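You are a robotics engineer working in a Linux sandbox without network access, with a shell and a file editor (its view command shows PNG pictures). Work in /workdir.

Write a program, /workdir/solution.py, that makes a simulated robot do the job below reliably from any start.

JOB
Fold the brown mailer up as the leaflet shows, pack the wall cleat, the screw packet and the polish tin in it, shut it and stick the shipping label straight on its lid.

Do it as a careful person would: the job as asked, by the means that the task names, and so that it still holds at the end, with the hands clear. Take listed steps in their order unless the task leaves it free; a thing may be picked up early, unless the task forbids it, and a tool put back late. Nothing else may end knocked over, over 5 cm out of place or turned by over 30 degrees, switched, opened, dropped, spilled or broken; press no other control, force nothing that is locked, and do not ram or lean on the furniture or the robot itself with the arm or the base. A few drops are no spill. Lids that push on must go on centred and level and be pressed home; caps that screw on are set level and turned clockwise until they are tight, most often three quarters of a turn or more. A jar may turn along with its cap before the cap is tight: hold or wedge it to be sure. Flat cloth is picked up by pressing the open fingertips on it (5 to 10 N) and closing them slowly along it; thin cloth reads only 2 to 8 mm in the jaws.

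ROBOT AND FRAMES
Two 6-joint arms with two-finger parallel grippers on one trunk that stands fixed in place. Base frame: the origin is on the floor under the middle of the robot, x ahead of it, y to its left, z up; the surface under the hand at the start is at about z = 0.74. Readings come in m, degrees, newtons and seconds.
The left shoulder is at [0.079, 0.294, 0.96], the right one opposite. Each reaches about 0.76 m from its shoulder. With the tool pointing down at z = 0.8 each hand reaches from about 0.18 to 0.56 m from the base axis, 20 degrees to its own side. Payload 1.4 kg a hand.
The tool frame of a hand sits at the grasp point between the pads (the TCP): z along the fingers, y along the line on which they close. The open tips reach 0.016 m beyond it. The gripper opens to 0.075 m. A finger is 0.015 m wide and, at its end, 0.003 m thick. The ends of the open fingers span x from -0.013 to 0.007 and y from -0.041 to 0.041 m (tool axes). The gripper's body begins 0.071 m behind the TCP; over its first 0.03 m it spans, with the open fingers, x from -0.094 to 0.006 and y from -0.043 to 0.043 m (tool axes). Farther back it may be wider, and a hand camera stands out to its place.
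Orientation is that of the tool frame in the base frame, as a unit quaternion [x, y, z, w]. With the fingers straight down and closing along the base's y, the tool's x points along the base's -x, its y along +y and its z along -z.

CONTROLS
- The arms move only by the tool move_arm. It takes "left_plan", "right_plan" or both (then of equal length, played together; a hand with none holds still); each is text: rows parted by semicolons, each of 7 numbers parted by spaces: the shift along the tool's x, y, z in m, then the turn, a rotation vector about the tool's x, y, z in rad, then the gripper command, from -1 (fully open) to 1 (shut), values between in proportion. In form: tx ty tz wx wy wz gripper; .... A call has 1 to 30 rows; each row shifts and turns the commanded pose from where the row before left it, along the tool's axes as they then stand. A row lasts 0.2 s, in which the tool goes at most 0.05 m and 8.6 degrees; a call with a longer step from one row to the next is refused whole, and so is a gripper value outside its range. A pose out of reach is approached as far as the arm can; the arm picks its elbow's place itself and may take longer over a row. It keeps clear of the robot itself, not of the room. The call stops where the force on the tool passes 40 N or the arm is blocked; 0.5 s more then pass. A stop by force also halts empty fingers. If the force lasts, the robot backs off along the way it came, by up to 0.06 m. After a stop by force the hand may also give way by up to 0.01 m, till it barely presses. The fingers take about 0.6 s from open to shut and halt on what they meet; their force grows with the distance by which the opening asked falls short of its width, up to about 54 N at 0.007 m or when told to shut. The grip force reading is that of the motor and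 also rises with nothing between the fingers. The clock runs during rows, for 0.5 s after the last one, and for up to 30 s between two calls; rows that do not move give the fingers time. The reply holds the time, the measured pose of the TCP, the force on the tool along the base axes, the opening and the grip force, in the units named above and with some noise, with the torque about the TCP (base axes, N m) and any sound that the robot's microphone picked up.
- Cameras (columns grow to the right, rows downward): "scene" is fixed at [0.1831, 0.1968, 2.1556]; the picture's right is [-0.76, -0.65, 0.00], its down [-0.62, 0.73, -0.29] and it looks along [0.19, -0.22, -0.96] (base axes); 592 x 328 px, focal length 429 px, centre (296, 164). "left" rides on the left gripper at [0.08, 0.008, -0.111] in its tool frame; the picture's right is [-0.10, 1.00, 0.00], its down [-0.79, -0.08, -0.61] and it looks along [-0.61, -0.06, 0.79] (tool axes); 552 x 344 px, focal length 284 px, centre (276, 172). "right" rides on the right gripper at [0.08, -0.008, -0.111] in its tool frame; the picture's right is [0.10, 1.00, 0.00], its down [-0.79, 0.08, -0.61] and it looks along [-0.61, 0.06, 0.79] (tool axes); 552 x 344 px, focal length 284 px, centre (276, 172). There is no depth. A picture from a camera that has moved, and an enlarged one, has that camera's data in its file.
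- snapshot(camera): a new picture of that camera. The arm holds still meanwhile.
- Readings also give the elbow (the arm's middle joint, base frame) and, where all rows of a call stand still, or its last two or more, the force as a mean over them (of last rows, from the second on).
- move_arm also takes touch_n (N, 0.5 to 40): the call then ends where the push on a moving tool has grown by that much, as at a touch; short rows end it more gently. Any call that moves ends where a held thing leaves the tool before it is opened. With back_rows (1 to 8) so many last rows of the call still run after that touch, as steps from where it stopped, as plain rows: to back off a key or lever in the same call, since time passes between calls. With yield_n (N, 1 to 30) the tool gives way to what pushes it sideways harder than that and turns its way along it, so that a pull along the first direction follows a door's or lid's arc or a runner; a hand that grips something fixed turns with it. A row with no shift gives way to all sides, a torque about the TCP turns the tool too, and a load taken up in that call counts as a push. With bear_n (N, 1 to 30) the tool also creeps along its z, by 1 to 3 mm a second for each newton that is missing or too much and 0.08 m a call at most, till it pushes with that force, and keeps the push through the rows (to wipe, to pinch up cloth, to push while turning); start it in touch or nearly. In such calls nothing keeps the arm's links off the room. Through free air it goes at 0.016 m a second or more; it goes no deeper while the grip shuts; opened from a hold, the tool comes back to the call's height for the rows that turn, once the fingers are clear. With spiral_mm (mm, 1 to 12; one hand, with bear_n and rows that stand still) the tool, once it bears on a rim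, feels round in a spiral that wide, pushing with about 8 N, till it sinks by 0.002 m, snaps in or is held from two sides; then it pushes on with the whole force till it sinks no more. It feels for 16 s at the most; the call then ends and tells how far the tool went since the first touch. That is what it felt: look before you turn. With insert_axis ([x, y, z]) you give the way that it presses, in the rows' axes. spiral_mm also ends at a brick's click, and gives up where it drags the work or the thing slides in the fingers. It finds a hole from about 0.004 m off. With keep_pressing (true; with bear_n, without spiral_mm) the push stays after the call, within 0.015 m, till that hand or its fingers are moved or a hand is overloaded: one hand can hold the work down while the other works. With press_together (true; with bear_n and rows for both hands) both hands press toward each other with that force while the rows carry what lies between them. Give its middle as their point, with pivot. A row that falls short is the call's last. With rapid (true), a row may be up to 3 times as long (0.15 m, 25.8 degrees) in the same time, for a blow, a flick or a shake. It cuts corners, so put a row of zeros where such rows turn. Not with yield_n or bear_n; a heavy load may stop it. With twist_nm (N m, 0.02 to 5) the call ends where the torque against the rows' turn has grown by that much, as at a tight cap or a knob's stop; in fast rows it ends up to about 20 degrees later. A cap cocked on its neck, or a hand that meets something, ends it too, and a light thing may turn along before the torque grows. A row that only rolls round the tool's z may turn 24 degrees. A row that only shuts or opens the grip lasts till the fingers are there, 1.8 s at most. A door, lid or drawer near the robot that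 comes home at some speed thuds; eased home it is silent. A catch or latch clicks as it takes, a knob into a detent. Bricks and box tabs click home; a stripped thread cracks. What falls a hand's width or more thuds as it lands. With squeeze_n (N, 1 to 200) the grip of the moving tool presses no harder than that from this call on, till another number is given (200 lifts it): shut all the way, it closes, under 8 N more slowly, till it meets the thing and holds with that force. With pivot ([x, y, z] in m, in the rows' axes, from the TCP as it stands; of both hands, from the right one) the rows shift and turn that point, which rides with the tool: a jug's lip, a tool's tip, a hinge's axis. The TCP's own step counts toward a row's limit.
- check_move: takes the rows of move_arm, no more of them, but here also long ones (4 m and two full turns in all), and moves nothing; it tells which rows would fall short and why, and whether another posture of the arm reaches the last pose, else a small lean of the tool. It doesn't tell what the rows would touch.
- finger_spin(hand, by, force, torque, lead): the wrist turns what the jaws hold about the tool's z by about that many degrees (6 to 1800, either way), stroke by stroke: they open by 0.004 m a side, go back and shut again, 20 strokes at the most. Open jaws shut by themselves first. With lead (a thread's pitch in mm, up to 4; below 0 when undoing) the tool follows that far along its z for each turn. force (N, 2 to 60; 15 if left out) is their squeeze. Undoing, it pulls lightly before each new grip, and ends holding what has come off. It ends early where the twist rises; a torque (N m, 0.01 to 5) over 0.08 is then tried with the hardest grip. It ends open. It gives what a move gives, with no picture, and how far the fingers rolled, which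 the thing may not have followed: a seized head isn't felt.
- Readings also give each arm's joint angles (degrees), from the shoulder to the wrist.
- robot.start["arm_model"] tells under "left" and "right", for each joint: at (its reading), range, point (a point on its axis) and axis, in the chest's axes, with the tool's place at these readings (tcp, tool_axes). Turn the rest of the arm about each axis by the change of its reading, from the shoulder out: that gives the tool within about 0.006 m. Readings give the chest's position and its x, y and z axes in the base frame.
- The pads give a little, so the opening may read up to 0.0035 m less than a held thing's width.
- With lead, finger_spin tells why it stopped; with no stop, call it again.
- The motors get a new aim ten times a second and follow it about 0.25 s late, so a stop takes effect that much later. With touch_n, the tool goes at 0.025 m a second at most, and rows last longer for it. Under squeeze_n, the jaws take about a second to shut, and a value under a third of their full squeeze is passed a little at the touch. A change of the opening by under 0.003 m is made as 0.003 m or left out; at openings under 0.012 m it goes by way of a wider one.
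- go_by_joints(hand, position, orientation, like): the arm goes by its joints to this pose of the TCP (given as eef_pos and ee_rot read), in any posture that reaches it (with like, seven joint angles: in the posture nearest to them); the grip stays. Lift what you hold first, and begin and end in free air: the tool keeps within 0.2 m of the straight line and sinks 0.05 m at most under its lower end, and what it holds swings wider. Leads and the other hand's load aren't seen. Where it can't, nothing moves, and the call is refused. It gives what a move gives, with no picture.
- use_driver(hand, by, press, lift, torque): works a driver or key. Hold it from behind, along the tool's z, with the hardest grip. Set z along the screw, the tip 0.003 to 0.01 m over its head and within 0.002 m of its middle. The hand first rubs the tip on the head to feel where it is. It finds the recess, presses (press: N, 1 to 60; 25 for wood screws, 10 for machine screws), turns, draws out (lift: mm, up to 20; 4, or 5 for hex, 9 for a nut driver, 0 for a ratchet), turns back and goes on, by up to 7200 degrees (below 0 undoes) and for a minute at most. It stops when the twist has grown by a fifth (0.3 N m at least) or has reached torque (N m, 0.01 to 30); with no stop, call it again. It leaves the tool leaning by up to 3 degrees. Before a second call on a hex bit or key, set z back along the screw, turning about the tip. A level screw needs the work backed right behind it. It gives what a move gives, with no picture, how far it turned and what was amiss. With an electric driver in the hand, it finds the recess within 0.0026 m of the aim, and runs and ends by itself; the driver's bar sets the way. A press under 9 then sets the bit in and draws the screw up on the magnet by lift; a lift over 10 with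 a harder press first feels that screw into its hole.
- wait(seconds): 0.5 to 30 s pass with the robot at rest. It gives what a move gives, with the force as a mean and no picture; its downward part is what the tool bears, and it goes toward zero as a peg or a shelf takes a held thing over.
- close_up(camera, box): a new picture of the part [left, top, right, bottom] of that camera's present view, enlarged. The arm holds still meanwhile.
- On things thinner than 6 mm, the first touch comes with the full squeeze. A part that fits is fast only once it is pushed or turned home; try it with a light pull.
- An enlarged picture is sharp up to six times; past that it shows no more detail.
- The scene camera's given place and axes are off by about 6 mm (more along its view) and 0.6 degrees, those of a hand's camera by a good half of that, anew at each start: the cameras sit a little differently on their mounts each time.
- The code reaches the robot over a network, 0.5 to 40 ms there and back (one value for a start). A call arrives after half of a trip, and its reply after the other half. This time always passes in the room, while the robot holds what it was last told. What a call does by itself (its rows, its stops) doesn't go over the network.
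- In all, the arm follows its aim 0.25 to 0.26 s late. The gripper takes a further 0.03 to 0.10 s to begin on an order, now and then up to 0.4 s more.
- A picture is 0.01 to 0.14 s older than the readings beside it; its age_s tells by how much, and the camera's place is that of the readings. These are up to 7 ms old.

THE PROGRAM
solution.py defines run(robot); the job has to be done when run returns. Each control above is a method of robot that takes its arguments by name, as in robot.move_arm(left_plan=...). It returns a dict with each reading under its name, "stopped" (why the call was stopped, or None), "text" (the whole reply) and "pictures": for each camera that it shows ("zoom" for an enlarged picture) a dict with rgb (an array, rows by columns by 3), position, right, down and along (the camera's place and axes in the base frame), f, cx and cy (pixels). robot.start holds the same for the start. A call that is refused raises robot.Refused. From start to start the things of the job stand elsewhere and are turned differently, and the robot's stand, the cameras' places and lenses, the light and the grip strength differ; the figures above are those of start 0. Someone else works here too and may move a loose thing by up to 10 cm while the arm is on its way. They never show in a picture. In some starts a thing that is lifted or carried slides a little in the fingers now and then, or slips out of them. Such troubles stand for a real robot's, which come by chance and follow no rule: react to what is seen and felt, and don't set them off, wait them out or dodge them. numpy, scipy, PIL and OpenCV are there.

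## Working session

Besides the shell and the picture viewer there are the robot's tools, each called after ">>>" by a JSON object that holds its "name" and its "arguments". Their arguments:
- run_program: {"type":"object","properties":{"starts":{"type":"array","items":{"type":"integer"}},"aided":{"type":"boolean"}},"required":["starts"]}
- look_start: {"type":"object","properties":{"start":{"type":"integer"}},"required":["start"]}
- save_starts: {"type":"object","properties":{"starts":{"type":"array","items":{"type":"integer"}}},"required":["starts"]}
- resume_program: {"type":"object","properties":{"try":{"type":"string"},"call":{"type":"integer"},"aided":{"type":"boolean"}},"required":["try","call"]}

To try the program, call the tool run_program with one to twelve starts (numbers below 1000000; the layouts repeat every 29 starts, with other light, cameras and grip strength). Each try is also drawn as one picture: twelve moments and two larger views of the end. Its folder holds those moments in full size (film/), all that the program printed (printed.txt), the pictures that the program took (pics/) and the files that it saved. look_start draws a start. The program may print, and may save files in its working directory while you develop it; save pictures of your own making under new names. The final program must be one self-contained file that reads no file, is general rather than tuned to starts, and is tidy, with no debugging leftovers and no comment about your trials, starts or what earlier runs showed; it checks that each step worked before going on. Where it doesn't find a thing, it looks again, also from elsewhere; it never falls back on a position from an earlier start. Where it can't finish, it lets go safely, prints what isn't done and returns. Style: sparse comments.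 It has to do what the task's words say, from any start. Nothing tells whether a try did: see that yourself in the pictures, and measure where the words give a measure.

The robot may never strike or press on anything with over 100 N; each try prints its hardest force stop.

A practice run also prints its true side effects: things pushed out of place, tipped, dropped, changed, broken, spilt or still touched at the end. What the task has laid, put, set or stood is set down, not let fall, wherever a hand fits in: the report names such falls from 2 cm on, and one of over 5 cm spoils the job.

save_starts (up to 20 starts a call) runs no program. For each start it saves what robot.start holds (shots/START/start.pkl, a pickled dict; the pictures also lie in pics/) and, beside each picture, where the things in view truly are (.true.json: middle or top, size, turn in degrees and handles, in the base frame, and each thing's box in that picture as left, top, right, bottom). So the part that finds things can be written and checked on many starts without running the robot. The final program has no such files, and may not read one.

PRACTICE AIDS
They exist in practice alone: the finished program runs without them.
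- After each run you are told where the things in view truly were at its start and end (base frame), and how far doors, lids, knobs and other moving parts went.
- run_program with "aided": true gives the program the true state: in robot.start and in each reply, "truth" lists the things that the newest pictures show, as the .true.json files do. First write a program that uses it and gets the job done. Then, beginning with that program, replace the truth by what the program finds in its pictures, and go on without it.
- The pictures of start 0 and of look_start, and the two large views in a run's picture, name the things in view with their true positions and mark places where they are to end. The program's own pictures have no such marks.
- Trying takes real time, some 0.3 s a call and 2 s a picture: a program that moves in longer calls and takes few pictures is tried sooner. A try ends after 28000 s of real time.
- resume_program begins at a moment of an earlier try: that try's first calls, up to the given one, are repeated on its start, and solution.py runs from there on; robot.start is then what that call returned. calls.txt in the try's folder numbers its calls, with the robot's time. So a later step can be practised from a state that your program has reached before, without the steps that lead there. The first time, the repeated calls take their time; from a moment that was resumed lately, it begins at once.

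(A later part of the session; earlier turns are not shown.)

```bash
cd /workdir && cat src/k_job.py; cat src/x_dev.py src/x1.py
```

```text
# ---------------------------------------------------------------- the job

def is_at(mailer, place, slack=1):
    d = gap(mailer.place, place)
    return norm(d[:2]) < 0.012 * slack and abs(np.degrees(d[5])) < 3.5 * slack


class Job:
    def __init__(self, robot):
        self.rig = Rig(robot)
        self.mailer = self.stations = None
        self.clicks, self.raised = 0, set()

    def see(self, angles=None, *free):
        self.mailer = observe(self.rig, self.mailer.folded(angles or {}), *free)

    def attempt(self, move, *args):
        """Makes a move; if it goes wrong the hands come home, so that what has come of it can be seen."""
        try:
            move(self.rig, *args)
            return True
        except Trouble as trouble:
            print(f'Looking again, as {trouble}')
            free_hands(self.rig, self.mailer)
            return False
        finally:
            self.rig.anchor()

    def stays(self, name, angle, move, *args):
        """Folds a panel and looks whether it stays near an angle."""
        felt = self.attempt(move, self.mailer, *args)
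        self.see({name: angle} if felt else {}, name)
        return 0.72 < self.mailer.angles[name] / angle < 1.45

    def crease(self, name, *args):
        if not any(self.stays(name, *args) for _ in range(3)):
            raise Trouble(f'the {name} does not stay folded')

    def pinch_flat(self, name, move, hand, carrier):
        """Folds a panel that is hard to see edge on; the jaws' width tells whether it lay flat on its carrier."""
        for _ in range(4):
            felt = self.attempt(move, self.mailer, hand)
            self.see({name: 92} if felt else {}, *carrier)
            if felt:
                return
        raise Trouble(f'the {name} does not get folded')

    def bring(self, place, slack):
        for _ in range(3):
            if not is_at(self.mailer, place, slack):
                self.attempt(draw_blank, self.mailer, place)
                self.see({}, 'back')

    def place_box(self, place):
        for _ in range(3):
            if not is_at(self.mailer, place, 2):
                self.attempt(move_box, self.mailer, place)
                self.see({}, 'lid')

    def look_round(self):
        rig = self.rig
        views = [View(rig.robot.start['pictures']['scene'], rig.gain['scene'])]
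        rig.move({hand: [(parked(hand), JAW)] for hand in HANDS}, rest=1)
        views.append(rig.look('scene'))
        rig.bench = Bench(views)
        for _ in range(3):
            self.mailer, agrees = calibrate(rig)
            if agrees:
                break
        else:
            raise Trouble('the cameras and the arms do not agree')
        for view in views:
            view.T = rig.scene.T
        rig.bench = Bench(views)
        locate_label(rig, self.mailer)
        travel(rig, 'right', parked('right'))
        self.stations = Stations(rig.bench)

    def lay_out(self):
        rig, stations = self.rig, self.stations
        for count in range(24):
            locate_items(rig, ITEMS, self.mailer)
            self.see()
            route = blank_route(rig.bench, self.mailer.place, stations.flat)
            box = Mailer(stations.packing, FORMED)
            move = Staging(rig, self.mailer, box, route, (stations.flat, stations.folding)).next_move()
            if move:
                self.attempt(rearrange, self.mailer, *move)
            elif is_at(self.mailer, stations.flat, 1.2 + count / 20):
                return
            else:
                self.attempt(steer_blank, route[:10])
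        raise Trouble('the flat mailer does not get to where it can be folded')

    def fold_back(self):
        for hand in HANDS:
            self.crease(f'{hand} back ear', 92, crease_back_ear, hand)
        self.crease('back', 45, crease_back_wall, self.stations.folding)

    def fold_front(self):
        for count, (slack, push) in enumerate(((1, 9), (1, 13), (0.6, 11), (0.6, 13), (0.6, 15))):
            self.bring(self.stations.folding, slack)
            overhang = self.rig.bench.front - self.mailer.at(0, -134.3)[0]
            if overhang < (0.035 if count % 2 else 0.002) and self.attempt(ease_front_wall, self.mailer):
                self.see({'front': 25}, 'front', 'back')
                push = 0
            if self.stays('front', 85, crease_front_wall, push * (self.mailer.angles['front'] < 20)):
                break
        else:
            raise Trouble('the front wall does not stay folded')
        self.mailer.angles['front'] = 85
        for hand in HANDS:
            self.pinch_flat(f'{hand} front ear', crease_front_ear, hand, ())

    def side(self, hand):
        return Side(self.rig, self.mailer, hand)

    def hold_back_upright(self):
        """The side wall latches only over an ear that stands square."""
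        side, taken = self.side('right'), self.mailer.angles['back']
        pitch, asked, missing = max(taken - 50, -4), taken, 90.5 - taken
        pinch_ear(side, taken, (36, 38), pitch)
        for _ in range(3):
            swing_back_wall(side, taken, asked, asked + missing, (36, 38), pitch)
            self.see({'back': 88}, 'back')
            asked, missing = asked + missing, np.clip(88.5 - self.mailer.angles['back'], -4, 4)
            if abs(missing) < 1.5:
                return
        if abs(missing) > 3.5:
            raise Trouble('the back wall does not stand square')

    def latched(self):
        """The hands whose walls are home; each wall has two tabs that click."""
        return HANDS[:(self.rig.clicks - self.clicks + 1) // 2]

    def roll_wall(self, hand):
        self.raised.add(hand)
        if self.mailer.angles[f'{hand} outer']:
            straddle_wall(self.side(hand))
        else:
            roll_side_wall(self.rig, self.mailer, hand)
        latch_wall(self.side(hand), lambda: hand in self.latched())
        self.mailer.angles |= side_wall(hand)
        let_go(self.side(OTHER[hand]))
        withdraw(self.rig, OTHER[hand])

    def roll_walls(self, rig):
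        """Rolls the side walls that are not latched yet; one hand steadies the box while the other works."""
        if self.latched():
            grip_wall(self.side('left'))
        else:
            self.hold_back_upright()
            self.roll_wall('left')
        slide(rig, self.mailer, self.stations.last_wall, 'left')
        self.see({'back': 89, 'front': 88})
        self.roll_wall('right')
        slide(rig, self.mailer, self.stations.packing, 'right')
        let_go(self.side('right'), 0.04, 0.085)
        rig.go('right', parked('right'))

    def fold_sides(self):
        self.clicks = self.rig.clicks
        for _ in range(6):
            if not self.raised:
                self.bring(self.stations.first_wall, 1.1)
            self.attempt(self.roll_walls)
            if self.latched() == HANDS:
                self.see(FORMED, 'lid')
                return self.place_box(self.stations.packing)
            self.see(side_wall('left') | {'back': 86} if self.latched() else {}, 'back')
            hand = HANDS[len(self.latched())]
            rolled = is_rolled(self.side(hand))
            self.see(side_wall(hand, rolled) | {'back': 86 if rolled or self.latched() else 45}, 'back')
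        raise Trouble('the side walls do not get rolled in')

    def pack(self):
        rig, loose = self.rig, list(ITEMS)
        for _ in range(12):
            locate_items(rig, loose, self.mailer)
            name = loose[0]
            grasp = best_grasp(rig, name, rig.bench.items[name], self.mailer, LEANS[name])
            move = None if grasp else Staging(rig, self.mailer, self.mailer).next_move()
            if grasp:
                self.attempt(carry, name, grasp, self.mailer)
            elif move:
                self.attempt(rearrange, self.mailer, *move)
            else:
                raise Trouble(f'the {name} is out of reach')
            self.see({}, 'lid')
            if is_packed(rig, self.mailer, name):
                del loose[0], rig.bench.items[name]
            if not loose:
                return
        raise Trouble(f'the {loose[0]} does not get into the box')

    def fold_lid(self):
        for hand, place in zip(HANDS, (self.stations.left_wing, self.stations.shutting)):
            self.place_box(place)
            self.pinch_flat(f'{hand} wing', crease_wing, hand, ['lid'])
        for _ in range(3):
            if self.attempt(crease_tuck, self.mailer):
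                return self.see({'lid': -12, 'tuck': 84}, 'lid')
            self.see({}, 'lid')
        raise Trouble('the tuck does not get folded')

    def shut(self):
        is_shut(self.rig, self.mailer)
        for _ in range(4):
            place, felt = self.mailer.place, self.attempt(shut_lid, self.mailer)
            self.see({'lid': 91 if felt else 35, 'back': 91, 'tuck': 90})
            if felt and is_at(self.mailer, place, 1.5) and is_shut(self.rig, self.mailer):
                return
        raise Trouble('the lid does not stay shut')

    def label(self):
        rig, tried = self.rig, []
        for _ in range(9):
            label = locate_label(rig, self.mailer)
            pinch, take, lay, spot, place = plan_label(rig, label, self.mailer.place, tried)
            dbg_note('plan', pinch.roll, pinch.lean, take, lay, heading(spot), place[:2, 3] * 1000, heading(place))
            if not is_at(self.mailer, place, 1.5):
                self.attempt(push_box, self.mailer, place)
                self.see()
                continue
            tried.append((pinch.roll, pinch.lean, take))
            if self.attempt(take_label, label, pinch, take):
                self.see()
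                frame = self.mailer.place @ spot
                aim = aim_label(rig, pinch, lay, frame)
                if aim is not None or on_feeder(rig, label[:3, 3], self.mailer)[1] < 0.7:
                    break
                rig.go('right', (rig.goal('right'), JAW), rest=2)
        else:
            raise Trouble('the label does not come off its feeder')
        self.attempt(lay_label, pinch, lay, frame, frame if aim is None else aim)
        spots = [(x * way, y) for y, way in ((33, 1), (0, -1), (-36, 1)) for x in (-30, 0, 30)]
        if not any(self.attempt(press_lid, self.mailer, spots) for _ in range(2)):
            raise Trouble('the label does not get pressed down')
        self.see()
        frame = self.mailer.place @ spot
        stuck, share = fit_label([rig.zoom(apply(frame, flat(rectangle(LABEL))), 0.03)], frame,
                                 vec(0.012, 0.012, 0.0005, 0.002, 0.002, 0.08), (14, 8, 4, 2, 1.5))
        dbg_note('stuck', round(share, 2), gap(frame, stuck)[:3] * 1000, np.degrees(gap(frame, stuck)[3:]))
        if share < 0.5 or abs(np.degrees(gap(frame, stuck)[5])) > 5:
            raise Trouble('the label does not lie straight on the lid')


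STEPS = (Job.look_round, Job.lay_out, Job.fold_back, Job.fold_front, Job.fold_sides, Job.pack, Job.fold_lid, Job.shut, Job.label)

# ---- dev harness
import pickle, base64, traceback, builtins
np.set_printoptions(precision=1, suppress=True, linewidth=200)
LOGF = None; ROBOT = None
def print(*a, **k):
    builtins.print(*a, **k, **({'file': LOGF, 'flush': True} if LOGF else {}))
class Counter:
    def __init__(s, robot, n=0):
        global ROBOT, LOGF
        s._r = robot; s.n = n; s.start = robot.start; s.Refused = robot.Refused; s.truth = {}; s.views = []; ROBOT = s; LOGF = open('log.txt', 'w')
    def __getattr__(s, name):
        f = getattr(s._r, name)
        def g(**kw):
            s.n += 1
            r = f(**kw)
            for t in r.get('truth', []) or []:
                s.truth[t['name']] = t; t['call'] = s.n
            for l in r.get('text', '').split('\n'):
                if any(w in l for w in ('click', 'thud', 'heard', 'crack')): print('  [%d] HEARD %s' % (s.n, l))
            if r.get('stopped'): print('  [%d] STOPPED %s' % (s.n, r['stopped']))
            return r
        return g
def plain(v):
    if isinstance(v, (Mailer, Stations, Bench)): return ('OBJ', type(v).__name__, vars(v))
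    return v
def unplain(v):
    return mk(globals()[v[1]], v[2]) if isinstance(v, tuple) and len(v) == 3 and isinstance(v[0], str) and v[0] == 'OBJ' else v
def save(name, rig, **more):
    r = rig.robot
    st = dict(aim=rig.aim, grip=rig.grip, reply={k: v for k, v in rig.reply.items() if k not in ('pictures', 'arm_model')}, arm={h: vars(a) for h, a in rig.arm.items()},
              scene={k: v for k, v in vars(rig.scene).items() if k in ('camera', 'f', 'centre', 'given', 'T', 'size')})
    st['extra'] = {k: plain(v) for k, v in vars(rig).items() if k not in ('robot', 'aim', 'grip', 'reply', 'arm', 'scene')}
    pickle.dump((r.n, st, {k: plain(v) for k, v in more.items()}), open('ck_%s.pkl' % name, 'wb'))
    print('CK', name, r.n, 't', rig.reply['time_s'])
def restore(robot):
    n, st, more = pickle.loads(base64.b64decode(STATE))
    rig = mk(Rig, dict(aim=st['aim'], grip=st['grip'], reply=st['reply'], arm={h: mk(Arm, a) for h, a in st['arm'].items()}, scene=mk(View, st['scene']), **{k: unplain(v) for k, v in st['extra'].items()}))
    rig.robot = Counter(robot, n) if robot else None
    for a in rig.arm.values(): vars(a).setdefault('shift', EZ * vars(a).get('lift', 0))
    for k, v in dict(laden=False, clicks=0, halted=set()).items(): vars(rig).setdefault(k, v)
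    if rig.bench: vars(rig.bench).setdefault('sightings', {})
    return rig, {k: unplain(v) for k, v in more.items()}
def mk(c, d):
    o = c.__new__(c); vars(o).update(d); return o
SHORT = lambda n: n.replace('brown mailer ', '').replace('left ', 'L').replace('right ', 'R').replace(' wall', '').replace('wall ', '').replace('lid wing', 'wing').replace(' flap', '').replace('back ear', 'be').replace('front ear', 'fe')
def fresh(k=1): return {n: t for n, t in ROBOT.truth.items() if t['call'] > ROBOT.n - k}
def truth_line(T):
    m = T.get('brown mailer')
    return '%s %s' % (m and '(%.0f %.0f %.0f %s)' % (m['centre'][0] * 1000, m['centre'][1] * 1000, m['yaw'], m['tilt']), ' '.join('%s=%.0f' % (SHORT(k), t['now']) for k, t in sorted(T.items()) if 'now' in t and abs(t['now']) > 2))
def tipat(rig, m, h, point=TIP):
    return apply(inv(m.place), apply(rig.where(h), point)) * 1000
def short(v):
    if isinstance(v, (float, np.floating)): return '%.2f' % v if abs(v) < 2 else '%.1f' % v
    if isinstance(v, tuple): return ' '.join(map(short, v))
    return str(v)
def dbg_note(*a): print('[%d]' % ROBOT.n, *map(short, a))
def dbg_travel(hand, room):
    if room < 20: dbg_note('tight travel', hand, room)
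def dbg_seen(rig, m, share, free):
    dbg_note('seen', m.place[:2, 3] * 1000, heading(m.place), share, *['%s=%.0f' % (SHORT(k), m.angles[k]) for k in free], '|', truth_line(fresh()))
def dbg_item(rig, name, place, fit):
    t = fresh(2).get(name)
    dbg_note(' ', name[-6:], fit, place is not None and (place[:2, 3] * 1000, round(heading(place))), '|', t and (vec(*t['centre']) * 1000, t['yaw']))
CAMS = ()
def dbg_label(rig, tag, frame):
    for c in CAMS: rig.look(c)
    t = fresh(len(CAMS)).get('shipping label')
    dbg_note(tag, apply(inv(frame), apply(rig.where('right'), TIP)) * 1000, rig.force('right'), rig.width('right') * 1000, t and (vec(*t['centre']) * 1000, t['yaw'], t['tilt']))
SHOW = None
def dbg(tag, side, cam=None):
    rig, h = side.rig, side.hand
    look = CAMS and (SHOW is None or tag.split()[0] in SHOW)
    if look:
        for c in CAMS: rig.look(h if c == 'hand' else c)
    dbg_note(' ', tag, h[0], tipat(rig, side.mailer, h) * (side.s, 1, 1), rig.force(h), 'w%.1f' % (rig.width(h) * 1000), truth_line(fresh(len(CAMS))) if look else '')
def dbl(tag, side, other, extra=None):
    rig = side.rig
    for c in CAMS: rig.look('right' if c == 'hand' else c)
    dbg_note(' ', tag, tipat(rig, side.mailer, 'right'), tipat(rig, side.mailer, 'left'), *[side.mailer.place[:3, :3].T @ extra[h] * 1000 for h in HANDS[::-1] if extra], truth_line(fresh(len(CAMS))) if CAMS else '')
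def dev_run(robot, last=99):
    if 'STATE' in globals():
        rig, st = restore(robot); first = st.pop('k'); job = mk(Job, dict(dict(clicks=0, raised=set()), **st, rig=rig))
    else:
        job, first = Job(Counter(robot)), 0
    for k, step in list(enumerate(STEPS))[first:last]:
        try: step(job)
        except Exception as e:
            print(traceback.format_exc()[-900:])
            builtins.print('FAILED', step.__name__, ROBOT.n, repr(e)[:200])
            for c in ('scene', 'left', 'right'): job.rig.look(c)
            print(truth_line(fresh(3)))
            return
        save(str(k + 1), job.rig, k=k + 1, **{n: v for n, v in vars(job).items() if n != 'rig'})
    builtins.print('DONE', ROBOT.n)
LOG=[]
_play=Rig.play
def _logged(self,tracks,**o):
    try: _play(self,tracks,**o)
    finally:
        LOG.append((self.robot.n,{h:self.aim[h].copy() for h in HANDS},{k:v for k,v in self.reply.items() if k not in('pictures','arm_model','truth')},o))
        pickle.dump(LOG,open('log.pkl','wb'))
Rig.play=_logged
def run(robot):
    dev_run(robot)
```

```bash
cd /workdir && cat src/f_plan.py; sed -n '/^def shove/,/^def steer_blank/p' src_092/h_pack.py; cat src/x5.py
```

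```text
# ---------------------------------------------------------------- laying out the work

PIVOT = vec(0, 60, 0) * MM  # the flat blank turns about this point in the least room
CARRY_LEANS = (0, 10, 20, 30)
LEANS = {'wall cleat': (8, 16, 24), 'screw packet': (0, 8, 16, 24), 'polish tin': (12, 18)}


class Ground:
    """A map of how far each place on the table is from some outlines."""

    STEP, LOW = 3 * MM, vec(0, -0.8)

    def __init__(self, outlines):
        free = np.ones((500, 340), np.uint8)
        for outline in outlines:
            cv2.fillPoly(free, [np.round((outline[:, :2] - self.LOW) / self.STEP).astype(np.int32)], 0)
        self.map = (cv2.distanceTransform(free, cv2.DIST_L2, 5) - cv2.distanceTransform(1 - free, cv2.DIST_L2, 5)) * self.STEP

    def room(self, points):
        """The least distance of a set of points, or of each of several sets."""
        cells = (points[..., :2] - self.LOW) / self.STEP
        return map_coordinates(self.map, [cells[..., 1], cells[..., 0]], order=1, mode='nearest').min(-1, initial=1)


def footprint(name, place):
    corners = apply(place, item_outline(name))
    return np.concatenate([np.linspace(a, b, 1 + int(norm(b - a) / 0.012), endpoint=False)
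                           for a, b in zip(corners, np.roll(corners, -1, 0))])


def others(bench, name):
    return [footprint(other, place) for other, place in bench.items.items() if other != name]


def lying(mailer):
    return [corners for corners in mailer.corners().values() if corners[:, 2].min() < TABLE + THICK]


class Stations:
    """Where the mailer lies for each stage of the job."""

    def __init__(self, bench):
        feeder = apply(bench.label, flat(np.vstack([FEEDER, rectangle(LABEL)])))[:, 1].max()
        x = max(0.378, bench.front + 0.05)
        y = min(max(0, feeder + 0.275), bench.left - 0.355)
        self.flat = on_table(min(0.352, bench.back - 0.345), y, -90)
        self.folding = on_table(x + 0.003, y, -92)
        self.first_wall = on_table(x - 0.001, y, -91)
        self.last_wall = on_table(x, max(y + 0.06, feeder + 0.375), -90)
        self.packing = on_table(x - 0.005, max(y - 0.04, feeder + 0.2, -0.11), -70)
        self.shutting = on_table(0.378, min(max(0, feeder + 0.28), bench.left - 0.26), -90)
        self.left_wing = on_table(0.378, min(self.shutting[1, 3], bench.left - 0.32), -90)


def blank_route(bench, start, goal):
    """Places along which the flat blank gets to its goal with the most room."""
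    a, b = apply(start, PIVOT), apply(goal, PIVOT)
    shortest = wrap(heading(goal) - heading(start))
    best = (-np.inf, None)
    for angle, x, y, early in itertools.product({shortest, shortest - 360 * np.sign(shortest)}, (0, 0.03, 0.06),
                                                (0, -0.02, 0.02), (0, 0.5, 1)):
        if abs(angle) > 250:
            continue
        via = b + vec(x, y, 0)
        first = np.sign(angle) * min(abs(angle), 50) * early
        stages = [(a, 0), (via, first), (via, angle), (b, angle)]
        route = [start]
        for (p, u), (q, v) in zip(stages, stages[1:]):
            count = int(np.ceil(max(norm(q - p) / 0.02, abs(v - u) / 6)))
            route += [tool(turn(EZ, u + t * (v - u)) @ start[:3, :3], p + t * (q - p), PIVOT)
                      for t in np.linspace(0, 1, count + 1)[1:]]
        rims = [apply(place, RIM[::3]) for place in route[1:] or route]
        room = min(min(bench.clearance(rim, 0), rim[:, 0].min() - 0.11, bench.left + 0.01 - rim[:, 1].max()) for rim in rims)
        score = 10 * min(room, 0.02) - 0.5 * np.vstack(rims)[:, 1].max() - 0.001 * len(route)
        if score > best[0]:
            best = (score, route)
    return best[1]


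def grasp_room(rig, name, T, mailer, ground, play=0.02):
    """How much room the left hand has to come down round an item (mm)."""
    jaw = ITEMS[name][0] * MM + play
    points = rig.arm['left'].spheres(T, jaw)[0]
    crowd = 20 + (ground.room(points[points[:, 2] < TABLE + THICK + 4 * MM]) - 4 * MM) / MM
    return min(rig.ease('left', T, mailer, jaw), rig.ease('left', shifted(T, EZ * 0.07), mailer), 4 * crowd - 60)


def best_grasp(rig, name, place, mailer, leans):
    """The roomiest pose in which the left hand takes an item, with its lean; or None."""
    ground = Ground(others(rig.bench, name) + lying(mailer))
    yaws = range(-105, 106, 15) if name == 'polish tin' else (heading(place) + 90, heading(place) - 90)
    options = [(tool(leaning(yaw, lean), place[:3, 3]), lean) for yaw in yaws for lean in leans]
    rooms = [min(grasp_room(rig, name, T, mailer, ground), 60) - 0.2 * lean for T, lean in options]
    return options[int(np.argmax(rooms))] if max(rooms) > 12 else None


def drag_path(rig, name, place, mailer):
    """The shortest way along which an item can slide to where the hand can take it: shifts, or None."""
    bench, step, half = rig.bench, 0.01, 30
    shifts = grid((-half * step,) * 2, ((half + 0.5) * step,) * 2, step, 0)
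    feet = footprint(name, place) + shifts[:, :, None]
    room = np.min([Ground(others(bench, name) + lying(mailer)).room(feet), bench.left - feet[..., 1].max(-1),
                   feet[..., 0].min(-1) - bench.front], 0)
    least = min(room[half, half] - 2 * MM, 0.01)
    queue, seen = [(0, [(half, half)])], set()
    while queue:
        cost, cells = heapq.heappop(queue)
        here = cells[-1]
        if here in seen:
            continue
        seen.add(here)
        shift = shifts[here]
        if norm(shift) > 0.03 and room[here] > 0.015 and here[0] % 2 == here[1] % 2 == 0 and all(
                best_grasp(rig, name, shifted(place, shift - unit(shift) * lag), mailer, CARRY_LEANS) for lag in (-0.005, 0.01)):
            return [shifts[cell] for cell in cells[:0:-2]][::-1]
        for move in itertools.product((-1, 0, 1), repeat=2):
            cell = (here[0] + move[0], here[1] + move[1])
            if cell not in seen and 0 <= min(cell) and max(cell) <= 2 * half and room[cell] > least:
                heapq.heappush(queue, (cost + norm(move) * (1 + 200 * max(0.025 - room[cell], 0)), cells + [cell]))
    return None


class Staging:
    """Chooses how to get the items out of the blank's way, to places from where they can be packed."""

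    def __init__(self, rig, mailer, box, route=(), stations=()):
        self.rig, self.mailer, self.box = rig, mailer, box
        self.swept, self.work = (Ground([corners for place in places for corners in lying(Mailer(place))])
                                 for places in (route, stations))

    def room(self, foot):
        return min(self.swept.room(foot) - 0.012, self.work.room(foot) - 0.026)

    def suits(self, name, place):
        return self.room(footprint(name, place)) > 0 and best_grasp(self.rig, name, place, self.box, LEANS[name])

    def spot(self, name, lean, before=np.inf):
        """The foremost free place along the table's left edge, or None."""
        bench = self.rig.bench
        ground, spots = Ground(others(bench, name) + lying(self.mailer)), []
        for x, y, yaw in itertools.product(np.arange(bench.front + 0.03, min(before, 0.62), 0.01),
                                           bench.left - np.arange(0.033, 0.3, 0.01), (0, -30, 30, -60)):
            place = on_table(x, y, yaw + 90)
            foot = footprint(name, place)
            room = min(self.room(foot) - 0.005, ground.room(foot) - 0.014, bench.left - 0.005 - foot[:, 1].max(),
                       foot[:, 0].min() - bench.front - 0.003)
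            if room > 0:
                spots.append((x - 0.5 * y + abs(yaw) / 1500 - 2 * min(room, 0.008), yaw, place))
        for _, yaw, place in sorted(spots, key=lambda spot: spot[0]):
            if (grasp_room(self.rig, name, tool(leaning(yaw, lean), place[:3, 3]), self.mailer, ground) > 20
                    and self.suits(name, place)):
                return place
        return None

    def next_move(self):
        """An item with its grasp and the place to carry it to, or with no grasp and the shifts to drag it by."""
        rig, items = self.rig, self.rig.bench.items
        names = sorted(items, key=lambda name: items[name][0, 3])
        amiss = [name for name in names if not self.suits(name, items[name])]
        grasps = {name: best_grasp(rig, name, items[name], self.mailer, CARRY_LEANS) for name in names}
        for name in sorted(names, key=lambda name: (name not in amiss, bool(grasps[name]))) * bool(amiss):
            if grasps[name]:
                goal = self.spot(name, grasps[name][1], np.inf if name in amiss else items[name][0, 3] - 0.025)
            else:
                goal = drag_path(rig, name, items[name], self.mailer)
            if goal is not None:
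                return name, grasps[name], goal
        return None
def shove(rig, paths, mailer=None, force=4):
    """Bears on what is under the fingertips at the start of their paths and draws it along."""
    def dragging(hand, A, B):
        way = unit(B[:3, 3] - A[:3, 3] - EZ * 0.2 * MM)
        return shifted(rig.arm[hand].pushing(shifted(B, way * 5 * MM), force * (0.9 * way - EZ), CORNER), EZ * extra[hand][2])

    extra = {}
    for hand, path in paths.items():
        travel(rig, hand, shifted(path[0], EZ * 0.04), mailer, 0)
        extra[hand] = settle(rig, hand, shifted(path[0], EZ * 0.008), 0)
    bear_down(rig, {hand: path[0] for hand, path in paths.items()}, extra, force)
    dbg_note('shove', len(paths['left']), *[((apply(rig.where(h), TIP) - apply(p[0], TIP)) * 1000, rig.force(h), round(np.degrees(np.arccos(-p[0][2, 2]))), extra[h] * 1000) for h, p in paths.items()])
    rig.move({hand: [dragging(hand, A, B) for A, B in zip(path, path[1:])] for hand, path in paths.items()}, step=0.011, rest=1)
    dbg_note('  end', *[((apply(rig.where(h), TIP) - apply(p[-1], TIP)) * 1000, rig.force(h)) for h, p in paths.items()])
    rig.move({hand: [shifted(rig.where(hand), EZ * 0.06)] for hand in paths}, step=0.015)
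    for hand in paths:
        travel(rig, hand, parked(hand), mailer, JAW)


def steer_blank(rig, route):
VARIANT = [None]
def shove(rig, paths, mailer=None):
    kind, a, b = VARIANT[0]
    extra = {}
    for hand, path in paths.items():
        travel(rig, hand, shifted(path[0], EZ * 0.04), mailer, 0)
        extra[hand] = settle(rig, hand, shifted(path[0], EZ * 0.008), 0)
    VARIANT[1:] = [paths]
    if kind == 'B':
        strokes = {}
        for hand, path in paths.items():
            leads = [unit(B[:3, 3] - A[:3, 3] - EZ * 0.2 * MM) * b * MM for A, B in zip(path, path[1:])]
            strokes[hand] = [shifted(path[0], extra[hand])] * 5 + [shifted(T, extra[hand] * EZ + lead) for T, lead in zip(path[1:], leads)]
        rig.move({hand: stroke[:1] for hand, stroke in strokes.items()}, step=0.006, rest=1)
        rig.halted |= set(paths)
        rig.move(strokes, step=0.01, rest=1, bear_n=a)
    else:
        bear_down(rig, {hand: path[0] for hand, path in paths.items()}, extra, 4)
        def dragging(hand, A, B):
            arm, way = rig.arm[hand], unit(B[:3, 3] - A[:3, 3] - EZ * 0.2 * MM)
            B = shifted(B, way * 5 * MM)
            P, S = arm.pushing(B, 4 * (0.9 * way - EZ), CORNER), arm.pushing(B, -4 * EZ, CORNER)
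            lift = max(apply(P, CORNER)[2] - apply(S, CORNER)[2], 0)
            return shifted(P, EZ * (extra[hand][2] - a * lift - b * MM))
        rig.move({hand: [dragging(hand, A, B) for A, B in zip(path, path[1:])] for hand, path in paths.items()}, step=0.011, rest=1)
    VARIANT.append({h: ((apply(rig.where(h), TIP) - apply(p[-1], TIP)) * 1000, rig.force(h)) for h, p in paths.items()})
    rig.move({hand: [shifted(rig.where(hand), EZ * 0.06)] for hand in paths}, step=0.015)
    rig.move({hand: [(parked(hand), JAW)] for hand in paths})

def run(robot):
    job = Job(Counter(robot)); rig = job.rig
    global locate_label
    def locate_label(rig, mailer): rig.bench.label = find_label(rig.look('scene'), rig.bench)
    job.look_round()
    flat = job.stations.flat
    variants = [('C', 1, 0), ('B', 6, 18), ('C', 1, 2), ('C', 0.5, 1), ('B', 9, 24), ('C', 0, 3)]
    k = int(abs(job.mailer.place[0, 3]) * 1e6) % 6
    sign = 1 if heading(job.mailer.place) < -90 else -1
    for v in variants[k:] + variants[:k]:
        VARIANT[:] = [v]
        before = job.mailer.place
        goal = about(apply(flat, PIVOT), EZ, sign * 13) @ flat; sign = -sign
        n = 2 + int(max(norm(gap(before, goal)[:2]) / 0.02, abs(wrap(heading(goal) - heading(before))) / 6))
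        route = [blend(before, goal, t) for t in np.linspace(0, 1, n)]
        if not job.attempt(steer_blank, route): continue
        job.see()
        for h, p in VARIANT[1].items():
            s, e = apply(p[0], CORNER), apply(p[-1], CORNER)
            now = apply(job.mailer.place @ inv(before), s); way = unit(e - s); rad = unit((s + e) / 2 * (1, 1, 0) - rig.arm[h].base * (1, 1, 0))
            dbg_note('RES', v[0], v[1], v[2], h[0], 'out', way @ rad, 'lean', round(np.degrees(np.arccos(-p[0][2, 2]))), 'len', round(norm(e - s) * 1000), 'short', round((e - now) @ way * 1000), 'lag', round(-VARIANT[2][h][0] @ way), 'F', VARIANT[2][h][1])
```

```bash
cd /workdir && cat src/g_fold.py
```

```text
# ---------------------------------------------------------------- folding

SETTING = 9  # seconds that a crease is held for it to keep most of its fold


class Side:
    """One hand's view of the mailer, in mm: u points from the middle to the hand's side, y to the lid, z up."""

    def __init__(self, rig, mailer, hand):
        self.rig, self.mailer, self.hand, self.s = rig, mailer, hand, -SIDE[hand]

    def at(self, u, y, z, panel='floor'):
        return self.mailer.at(self.s * u, y, z, panel)

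    def facing(self, inward=0, away=0, yaw=0):
        """Hand axes: the fingers point inward and away by these angles; at yaw 0 they close along u."""
        R = turn(EY, self.s * inward) @ turn(EX, away) @ turn(EZ, self.s * yaw) @ axes(-EZ, -EY)
        return self.mailer.place[:3, :3] @ R

    def tip(self, R, u, y, z, out=0):
        """The pose with the fingertips' middle, or the point out mm toward the outer finger, at a place."""
        return tool(R, self.at(u, y, z), TIP + EY * SIDE[self.hand] * out * MM)

    def go(self, *path, **options):
        self.rig.go(self.hand, *path, **options)

    def outward(self):
        """The fingertips' u."""
        return self.s * apply(inv(self.mailer.place) @ self.rig.where(self.hand), TIP)[0] / MM


def hold_down(side, R, u, y, z=2, force=16):
    rig, hand = side.rig, side.hand
    side.go((side.tip(R, u + 8, y + 6, 93 + z), 0), side.tip(R, u, y + 6, 40 + z), rest=1)
    T = side.tip(R, u, y, z)
    side.go(side.tip(R, u, y, 12 + z), T, step=0.012, rest=1)
    asked = force - 5
    for _ in range(3):
        side.go(rig.arm[hand].pushing(T, -EZ * asked), step=0.004, rest=2)
        missing = force + 2 - rig.force(hand)[2]
        if abs(missing) < 3:
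            break
        asked += 0.7 * missing
    dbg('held', side)


class Flap:
    """A panel that lies flat, worked by one hand's outer finger. r is measured outward from its hinge."""

    def __init__(self, side, hinge, out, length, push=8):
        self.side, self.hinge, self.out, self.length, self.push = side, vec(*hinge), vec(*out), length, push
        self.yaw = 97  # the tip's lower corner leads

    def finger(self, r, z, lean, jaw, push=(0, 0)):
        side = self.side
        if self.out[0]:
            R, offset = side.facing(lean), jaw / 2
        else:
            R, offset = side.facing(10, lean, self.yaw), -jaw / 2
        T = side.tip(R, *(self.hinge + r * self.out), z, offset)
        force = side.mailer.way(*(-push[0] * self.out * (side.s, 1)), push[1])
        return side.rig.arm[side.hand].pushing(T, force), jaw * MM

    def beyond(self):
        """How far outside the free edge the outer finger stands (mm)."""
        side = self.side
        off = apply(side.rig.where(side.hand), TIP) - apply(self.finger(self.length, 0, 12, 60)[0], TIP)
        return off @ side.mailer.way(*(self.out * (side.s, 1))) / MM

    def catch(self, low, tries=1):
        """Lifts the free edge with the finger's pad, far enough for it to stay off the table."""
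        side, L = self.side, self.length
        side.go(self.finger(L + 7, 40, 12, 60), rest=1)
        side.go(self.finger(L + 7, 4, 12, 60), step=0.012)
        for left in range(tries)[::-1]:
            side.go(self.finger(L + 7, low, 12, 60), step=0.008, rest=1)
            dbg('down', side)
            on_top = side.rig.force(side.hand)[2] > 9
            side.go(self.finger(L, low, 12, 60, (self.push, 0)), step=0.01, rest=min(left, 2))
            dbg_note('beyond', low, self.beyond(), side.rig.force(side.hand))
            if not left or -10 < self.beyond() < 0.5:
                break
            if self.beyond() > 0:  # the table's edge is in the way
                low += 1.3
            elif on_top:
                raise Trouble('the finger finds no edge to lift')
            else:
                side.go(self.finger(L - 5, 6, 12, 60), self.finger(L + 7, 6, 12, 60), step=0.01)
                low -= 2.5
        side.go(self.finger(L, low + 20, 12, 60, (self.push, 0)), step=0.001)
        dbg('edge', side)
        side.go(*[self.finger(L * cosd(a), L * sind(a) - 4, 12, np.interp(a, (30, 60), (60, 36)),
                              (np.interp(a, (10, 50), (self.push, 4)), 0)) for a in range(20, 71, 10)], step=0.006)
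        dbg('lifted', side)
        side.go(self.finger(L - 5, L - 5, 12, 50), step=0.015)

    def sweep(self, end, grasp=15):
        """Gets a finger under the lifted edge and carries it on round the hinge."""
        self.yaw, path = 88, []
        self.side.go(self.finger(self.length + 12, 45, 12, 60), self.finger(self.length + 8, 4, 12, 60), step=0.015, rest=1)
        dbg('out', self.side)
        for a in np.linspace(20, end, 13):
            lean, jaw = np.interp(a, (20, 80), (12, 36)), np.interp(a, (30, 70), (60, 34))
            slope = max(a, 90 - lean)
            r, z = self.length * vec(cosd(a), sind(a)) - grasp * vec(cosd(slope), sind(slope))
            down = max(a - 80, 0)
            path.append(self.finger(r, max(z, 4), lean, jaw, 4 * vec(cosd(down), -sind(down))))
        self.side.go(*path, step=0.008, rest=1)
        dbg('swept', self.side)

    def flatten(self):
        r = 22 - self.length
        self.side.go(self.finger(r, 16, 36, 34, (1, -5)), self.finger(r, 9, 36, 34, (0, -12)), step=0.008, rest=2)
        dbg('flat', self.side)
        self.side.go(self.finger(r + 3, 22, 36, 34))

    def leave(self):
        r = 22 - self.length
        self.side.go(self.finger(r + 20, 55, 36, 34), self.finger(r + 55, 90, 25, 34), step=0.02)
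        dbg('free', self.side)


def lift_off(side):
    """Takes a holding finger off the floor, away from the front wall."""
    T = side.rig.where(side.hand)
    side.go(*[shifted(T, side.mailer.way(0, y, z) * MM) for y, z in ((0, 10), (12, 20), (14, 60), (10, 110))],
            step=0.015)
    side.go(parked(side.hand))


def withdraw(rig, *hands):
    rig.move({hand: [shifted(rig.goal(hand), EZ * 0.07), parked(hand)] for hand in hands})


def crease_back_ear(rig, mailer, hand):
    side, other = Side(rig, mailer, hand), Side(rig, mailer, OTHER[hand])
    hold_down(other, other.facing(20, 10), 42, 96)
    ear = Flap(side, (100.4, 96), (1, 0), 61)
    ear.catch(-8)
    ear.sweep(140)
    ear.flatten()
    ear.leave()
    withdraw(rig, *HANDS)


def on_ear(side, wall, pitch, spot, dz=0):
    """The pose that holds the standing back ear at a spot (mm along the wall, mm off it)."""
    y, z = turn(EZ, wall)[:2, :2] @ spot
    return side.tip(side.facing(0, pitch), 100, 65.6 + y, 1.5 + z + dz)


def expect_layers(side, layers, what):
    if not -2 < side.rig.width(side.hand) / MM - 3 * layers < 3:
        raise Trouble(f'the {side.hand} hand has not got {what}')


def pinch_ear(side, wall, spot, pitch=0):
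    outward = side.mailer.way(side.s, 0) * 6 * MM  # the ear may lean out
    side.go((shifted(on_ear(side, wall, pitch, spot, 55), outward), 0.048), rest=1)
    side.go(shifted(on_ear(side, wall, pitch, spot), outward), step=0.02, rest=1)
    side.go((on_ear(side, wall, pitch, spot), 0.03), (on_ear(side, wall, pitch, spot), 0), rest=4)
    expect_layers(side, 1, 'the back ear')


def swing_back_wall(side, taken, start, end, spot, pitch=0):
    """Swings the wall by its ear, which was taken at some angle; the hand rises where it bears too hard."""
    def held(wall, rise):
        return on_ear(side, wall, pitch + wall - taken, spot, rise - 2.5 * np.clip((wall - taken) / 20, 0, 1))

    rise = (side.rig.goal(side.hand) - held(start, 0))[2, 3] / MM
    for leg in np.array_split(np.linspace(start, end, 9)[1:], 1 + int(max(end - start, 0) / 14)):
        side.go(*[held(wall, rise) for wall in leg], step=0.008, rest=1)
        rise += max(side.rig.force(side.hand)[2] - 14, 0) / 4
        dbg('swing%d' % leg[-1], side)


def let_go(side, jaw=0.025, back=0.07):
    T = side.rig.goal(side.hand)
    side.go((T, jaw), rest=2)
    side.go(shifted(T, -T[:3, 2] * back), step=0.025)


def slide(rig, mailer, place, *hands):
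    """Moves the held mailer, and makes up for what the hands then lag behind."""
    shift = place @ inv(mailer.place)
    ends = {hand: apply(shift @ rig.where(hand), TIP) for hand in hands}
    rig.move({hand: [shift @ rig.goal(hand)] for hand in hands}, step=0.012, swing=3, rest=1)
    for _ in range(2):
        lags = {hand: (ends[hand] - apply(rig.where(hand), TIP)) * (1, 1, 0) for hand in hands}
        dbg_note('  lag', *[lag * 1000 for lag in lags.values()])
        if 3 * MM < max(map(norm, lags.values())) < 25 * MM:
            rig.move({hand: [shifted(rig.goal(hand), 0.8 * lag)] for hand, lag in lags.items()}, step=0.008, rest=1)
    mailer.place = place


def crease_back_wall(rig, mailer, place):
    """Also draws the blank to a place while both hands hold it."""
    right, left = Side(rig, mailer, 'right'), Side(rig, mailer, 'left')
    start, pitch = mailer.angles['back'], np.interp(mailer.place[0, 3], (0.275, 0.33), (-22, 0))
    pinch_ear(right, start, (11, 40), pitch)
    swing_back_wall(right, start, start, 48, (11, 40), pitch)
    pinch_ear(left, 48, (30, 38))
    slide(rig, mailer, place @ pose(None, vec(-6, -16, 0) * MM), *HANDS)  # the swings push the blank on by this much
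    let_go(right)
    right.go(parked('right'))
    swing_back_wall(left, 48, 48, 94, (30, 38))
    rig.pause(SETTING)
    dbg('94', left)
    swing_back_wall(left, 48, 94, 50, (30, 38))
    let_go(left)
    left.go(parked('left'))


def ease_front_wall(rig, mailer):
    """Raises the floor from the held front wall, so that the wall then stands off the table."""
    right, left = Side(rig, mailer, 'right'), Side(rig, mailer, 'left')
    back = mailer.angles['back']

    def swing(*angles):
        places = [about(mailer.at(0, -65.6, 1.5), mailer.way(1, 0), a) @ mailer.place for a in angles]
        left.go(*[on_ear(Side(rig, Mailer(place), 'left'), back - 0.4 * a, -0.4 * a, (30, 38))
                  for place, a in zip(places, angles)], step=0.01, rest=1)
        dbg('tilt%d' % angles[-1], left)

    R = right.facing(18, 12, 88)
    hold_down(right, R, 62, -84, z=5)
    pinch_ear(left, back, (30, 38))
    swing(10, 20, 30, 40, 50, 58)
    rig.pause(SETTING)
    swing(50, 40, 30)
    right.go(right.tip(R, 62, -85, 15), right.tip(R, 66, -95, 55), right.tip(R, 80, -95, 100), step=0.015)
    swing(20, 10, 0)
    let_go(left)
    rig.move({hand: [parked(hand)] for hand in HANDS})


def crease_front_wall(rig, mailer, push):
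    side, other = Side(rig, mailer, 'right'), Side(rig, mailer, 'left')
    hold_down(other, other.facing(24, -7, 78), 35, 38, force=21)
    wall = Flap(side, (28, -65.6), (0, -1), 68.7, push)
    if push:
        wall.catch(-3.5, 7)
    else:
        side.go(side.tip(side.facing(10, 12, 88), 28, -110, 90))
    wall.sweep(147)
    rig.pause(SETTING)
    dbg('set', side)
    wall.leave()
    withdraw(rig, *HANDS)


def crease_front_ear(rig, mailer, hand):
    side, other = Side(rig, mailer, hand), Side(rig, mailer, OTHER[hand])
    hold_down(other, other.facing(8, 5), 50, -57)  # this finger also backs the wall
    frame = mailer.folded({'front': 89}).frames()['front']
    R = frame[:3, :3] @ turn(EZ, side.s * 20) @ axes(EY, side.s * EX)

    def jaws(u, far, near, y=-103, push=(0, 0)):
        T = tool(R, apply(frame, vec(side.s * u, y, (far + near) / 2) * MM))
        return rig.arm[hand].pushing(T, frame[:3, :3] @ vec(side.s * push[0], 0, push[1])), (far - near) * MM

    side.go(jaws(150, -22, -42, -150), rest=1)
    side.go(jaws(150, -22, -42), step=0.02, rest=1)
    dbg('behind', side)
    side.go(jaws(151, 12, -20, push=(0, 2)), jaws(139, 28, -22, push=(-1.5, 1)), jaws(120, 38, -22, push=(-2.5, 0)), step=0.008, rest=1)
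    dbg('90', side)
    side.go(jaws(102, 42, -14, push=(-2.5, 0)), jaws(88, 38, -4, push=(-2, 0)), jaws(80, 28, 0, push=(-1.5, 0)), jaws(72, 20, 0), step=0.008, rest=1)
    dbg('150', side)
    side.go(jaws(72, 4, 4), rest=5, squeeze_n=18)
    dbg('shut', side)
    expect_layers(side, 2.3, 'the front ear flat on its wall')
    side.go(jaws(72, 22, 0), rest=1, squeeze_n=200)
    dbg('open', side)
    side.go(jaws(76, 34, 0, -120), jaws(90, 36, -2, -145), jaws(120, 40, -10, -165), step=0.012)
    dbg('free', side)
    side.go(parked(hand))
    lift_off(other)


def roll_side_wall(rig, mailer, hand):
    side, other = Side(rig, mailer, hand), Side(rig, mailer, OTHER[hand])
    level = rig.goal(other.hand)

    def far(u, z, lean, away, jaw=0, push=(0, 0)):
        T = side.tip(side.facing(lean, away), u, -8, z, -jaw / 2)
        return rig.arm[hand].pushing(T, mailer.way(side.s * push[0], 0, push[1])), jaw * MM

    def spot(outer, inner, d=50):
        half = (outer + inner) / 2
        return (vec(103.3, 1.5) + 69.1 * vec(cosd(outer), sind(outer)) + 6.7 * vec(cosd(half), sind(half))
                + d * vec(cosd(inner), sind(inner)) + 4 * vec(sind(inner), -cosd(inner)))

    side.go(far(262, 90, 32, 10))
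    for tilt in (9, 12, 15):  # the other hand tips the blank, so that the finger gets under its edge
        side.go(far(264, 10, 32, 10), step=0.02)
        other.go(about(other.at(103, 0, 0), mailer.way(0, other.s), tilt) @ level, swing=2, rest=1)
        dbg('tilted', side)
        side.go(far(231, 10, 32, 10), step=0.01, rest=1)
        dbg('under', side)
        if side.outward() < 236.5:
            break
    other.go(level, swing=2, rest=1)

    def rolled(outer, inner, d, lean, away, jaw, force=2):
        return far(*spot(outer, inner, d), lean, away, jaw, force * vec(-sind(inner), min(cosd(inner), 0)))

    side.go(far(218, 28, 32, 12, push=(-1, 0)), rolled(35, 60, 48, 32, 16, 20), rolled(55, 80, 42, 32, 20, 40),
            rolled(75, 102, 38, 28, 25, 60), rolled(92, 125, 38, 22, 27, 72), step=0.008, rest=1)
    dbg('90', side)
    side.go(rolled(92, 150, 38, 16, 27, 72, 3), rolled(92, 170, 38, 13, 27, 72, 3), step=0.008, rest=1)
    dbg('168', side)
    side.go(rolled(90, 190, 38, 10, 27, 66, 4), rolled(90, 210, 42, 5, 27, 58, 4), rolled(90, 228, 50, 0, 27, 52, 4),
            step=0.008, rest=1)
    dbg('228', side)
    side.go(far(75, 26, 0, 27, 42), far(88, 24, 0, 27, 22), step=0.008, rest=1)
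    dbg('250', side)


def latch_wall(side, is_latched):
    """Squeezes a rolled wall and draws its inner layer down until the tabs click home; keeps hold of it."""
    rig, R = side.rig, side.facing(0, 27)
    for z, squeeze in ((27, 12), (32, 12), (36, 15), (32, 18), (36, 18), (28, 18), (36, 18)):
        side.go((side.tip(R, 99, -8, z), 0.022), step=0.008, rest=1)
        side.go((side.tip(R, 105, -8, z), 0.022), (side.tip(R, 100, -8, z), 0), rest=5, squeeze_n=200)
        dbg('shut', side)
        if rig.width(side.hand) < 0.006:
            raise Trouble(f'the {side.hand} wall has not rolled over')
        if rig.width(side.hand) < 0.012:
            side.go(side.tip(R, 100, -8, z), rest=1, squeeze_n=squeeze)
            for low in (z - 7, z - 12, 11):
                if is_latched() or rig.force(side.hand)[2] > 27:
                    break
                side.go(side.tip(R, 100, -8, low), step=0.002, rest=2)
                dbg('drag', side)
        if is_latched():
            side.go(shifted(rig.where(side.hand), EZ * MM), rest=2, squeeze_n=200)
            return
        side.go((rig.goal(side.hand), 0.022), rest=2)
    raise Trouble(f'the tabs of the {side.hand} wall do not click home')


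def is_rolled(side):
    """Whether the table shows where a side wall would lie."""
    points = np.array([side.at(u, y, 10) for u in (140, 152, 164) for y in (-40, -15, 10)])
    return card_evidence(side.rig.zoom(points, 0.1), points).mean() < 0


def astride(side, panel, u, y, far, near, lean, push=(0, 0)):
    """Pose and jaw width for fingers that lie along a standing panel, far and near mm inside of its outer face."""
    frame = side.mailer.frames()[panel]
    down = 1 if panel == 'front' else -1
    R = frame[:3, :3] @ turn(EZ, side.s * down * lean) @ axes(down * EY, side.s * EX)
    T = tool(R, apply(frame, vec(side.s * u, y, (far + near) / 2) * MM))
    return side.rig.arm[side.hand].pushing(T, frame[:3, :3] @ vec(side.s * push[0], 0, push[1])), (far - near) * MM


def crease_wing(rig, mailer, hand):
    side, other = Side(rig, mailer, hand), Side(rig, mailer, OTHER[hand])
    other.go(astride(other, 'lid', 120, 335, 24, -21, 50))
    other.go(astride(other, 'lid', 55, 280, 24, -21, 50), step=0.02, rest=1)
    other.go(astride(other, 'lid', 55, 280, 1.5, 1.5, 50), rest=4)
    dbg('held', other)
    expect_layers(other, 1, 'the lid')

    def jaws(u, far, near, y=205, push=(0, 0)):
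        return astride(side, 'lid', u, y, far, near, 60, push)

    side.go(jaws(190, -15, -35, 240))
    side.go(jaws(140, -15, -35), step=0.02, rest=1)
    dbg('behind', side)
    side.go(jaws(141, 12, -20, push=(0, 2)), jaws(131, 28, -18, push=(-1.5, 1)), jaws(112, 38, -14, push=(-2.5, 0)), step=0.008, rest=1)
    dbg('90', side)
    side.go(jaws(94, 42, -6, push=(-3, 0)), jaws(80, 38, -2, push=(-2.5, 0)), jaws(72, 28, -2, push=(-1.5, 0)), jaws(62, 20, -2), step=0.008, rest=1)
    dbg('150', side)
    side.go(jaws(62, 4, 4), rest=8, squeeze_n=25)
    dbg('shut', side)
    expect_layers(side, 2, 'the wing flat on the lid')
    side.go(jaws(62, 24, -4), rest=1, squeeze_n=200)
    side.go(jaws(80, 42, -6), jaws(105, 48, -8, 215), jaws(160, 48, -8, 245), step=0.012)
    dbg('free', side)
    side.go(parked(hand))
    let_go(other, 0.04, 0.085)
    other.go(parked(other.hand))


def straddle_wall(side):
    R = side.facing(0, 27)
    side.go((side.tip(R, 100, -40, 110), 0.04))
    side.go(side.tip(R, 100, -8, 35), step=0.02, rest=1)


def grip_wall(side):
    straddle_wall(side)
    side.go((side.rig.goal(side.hand), 0), rest=4)
    expect_layers(side, 3, 'the side wall')
```

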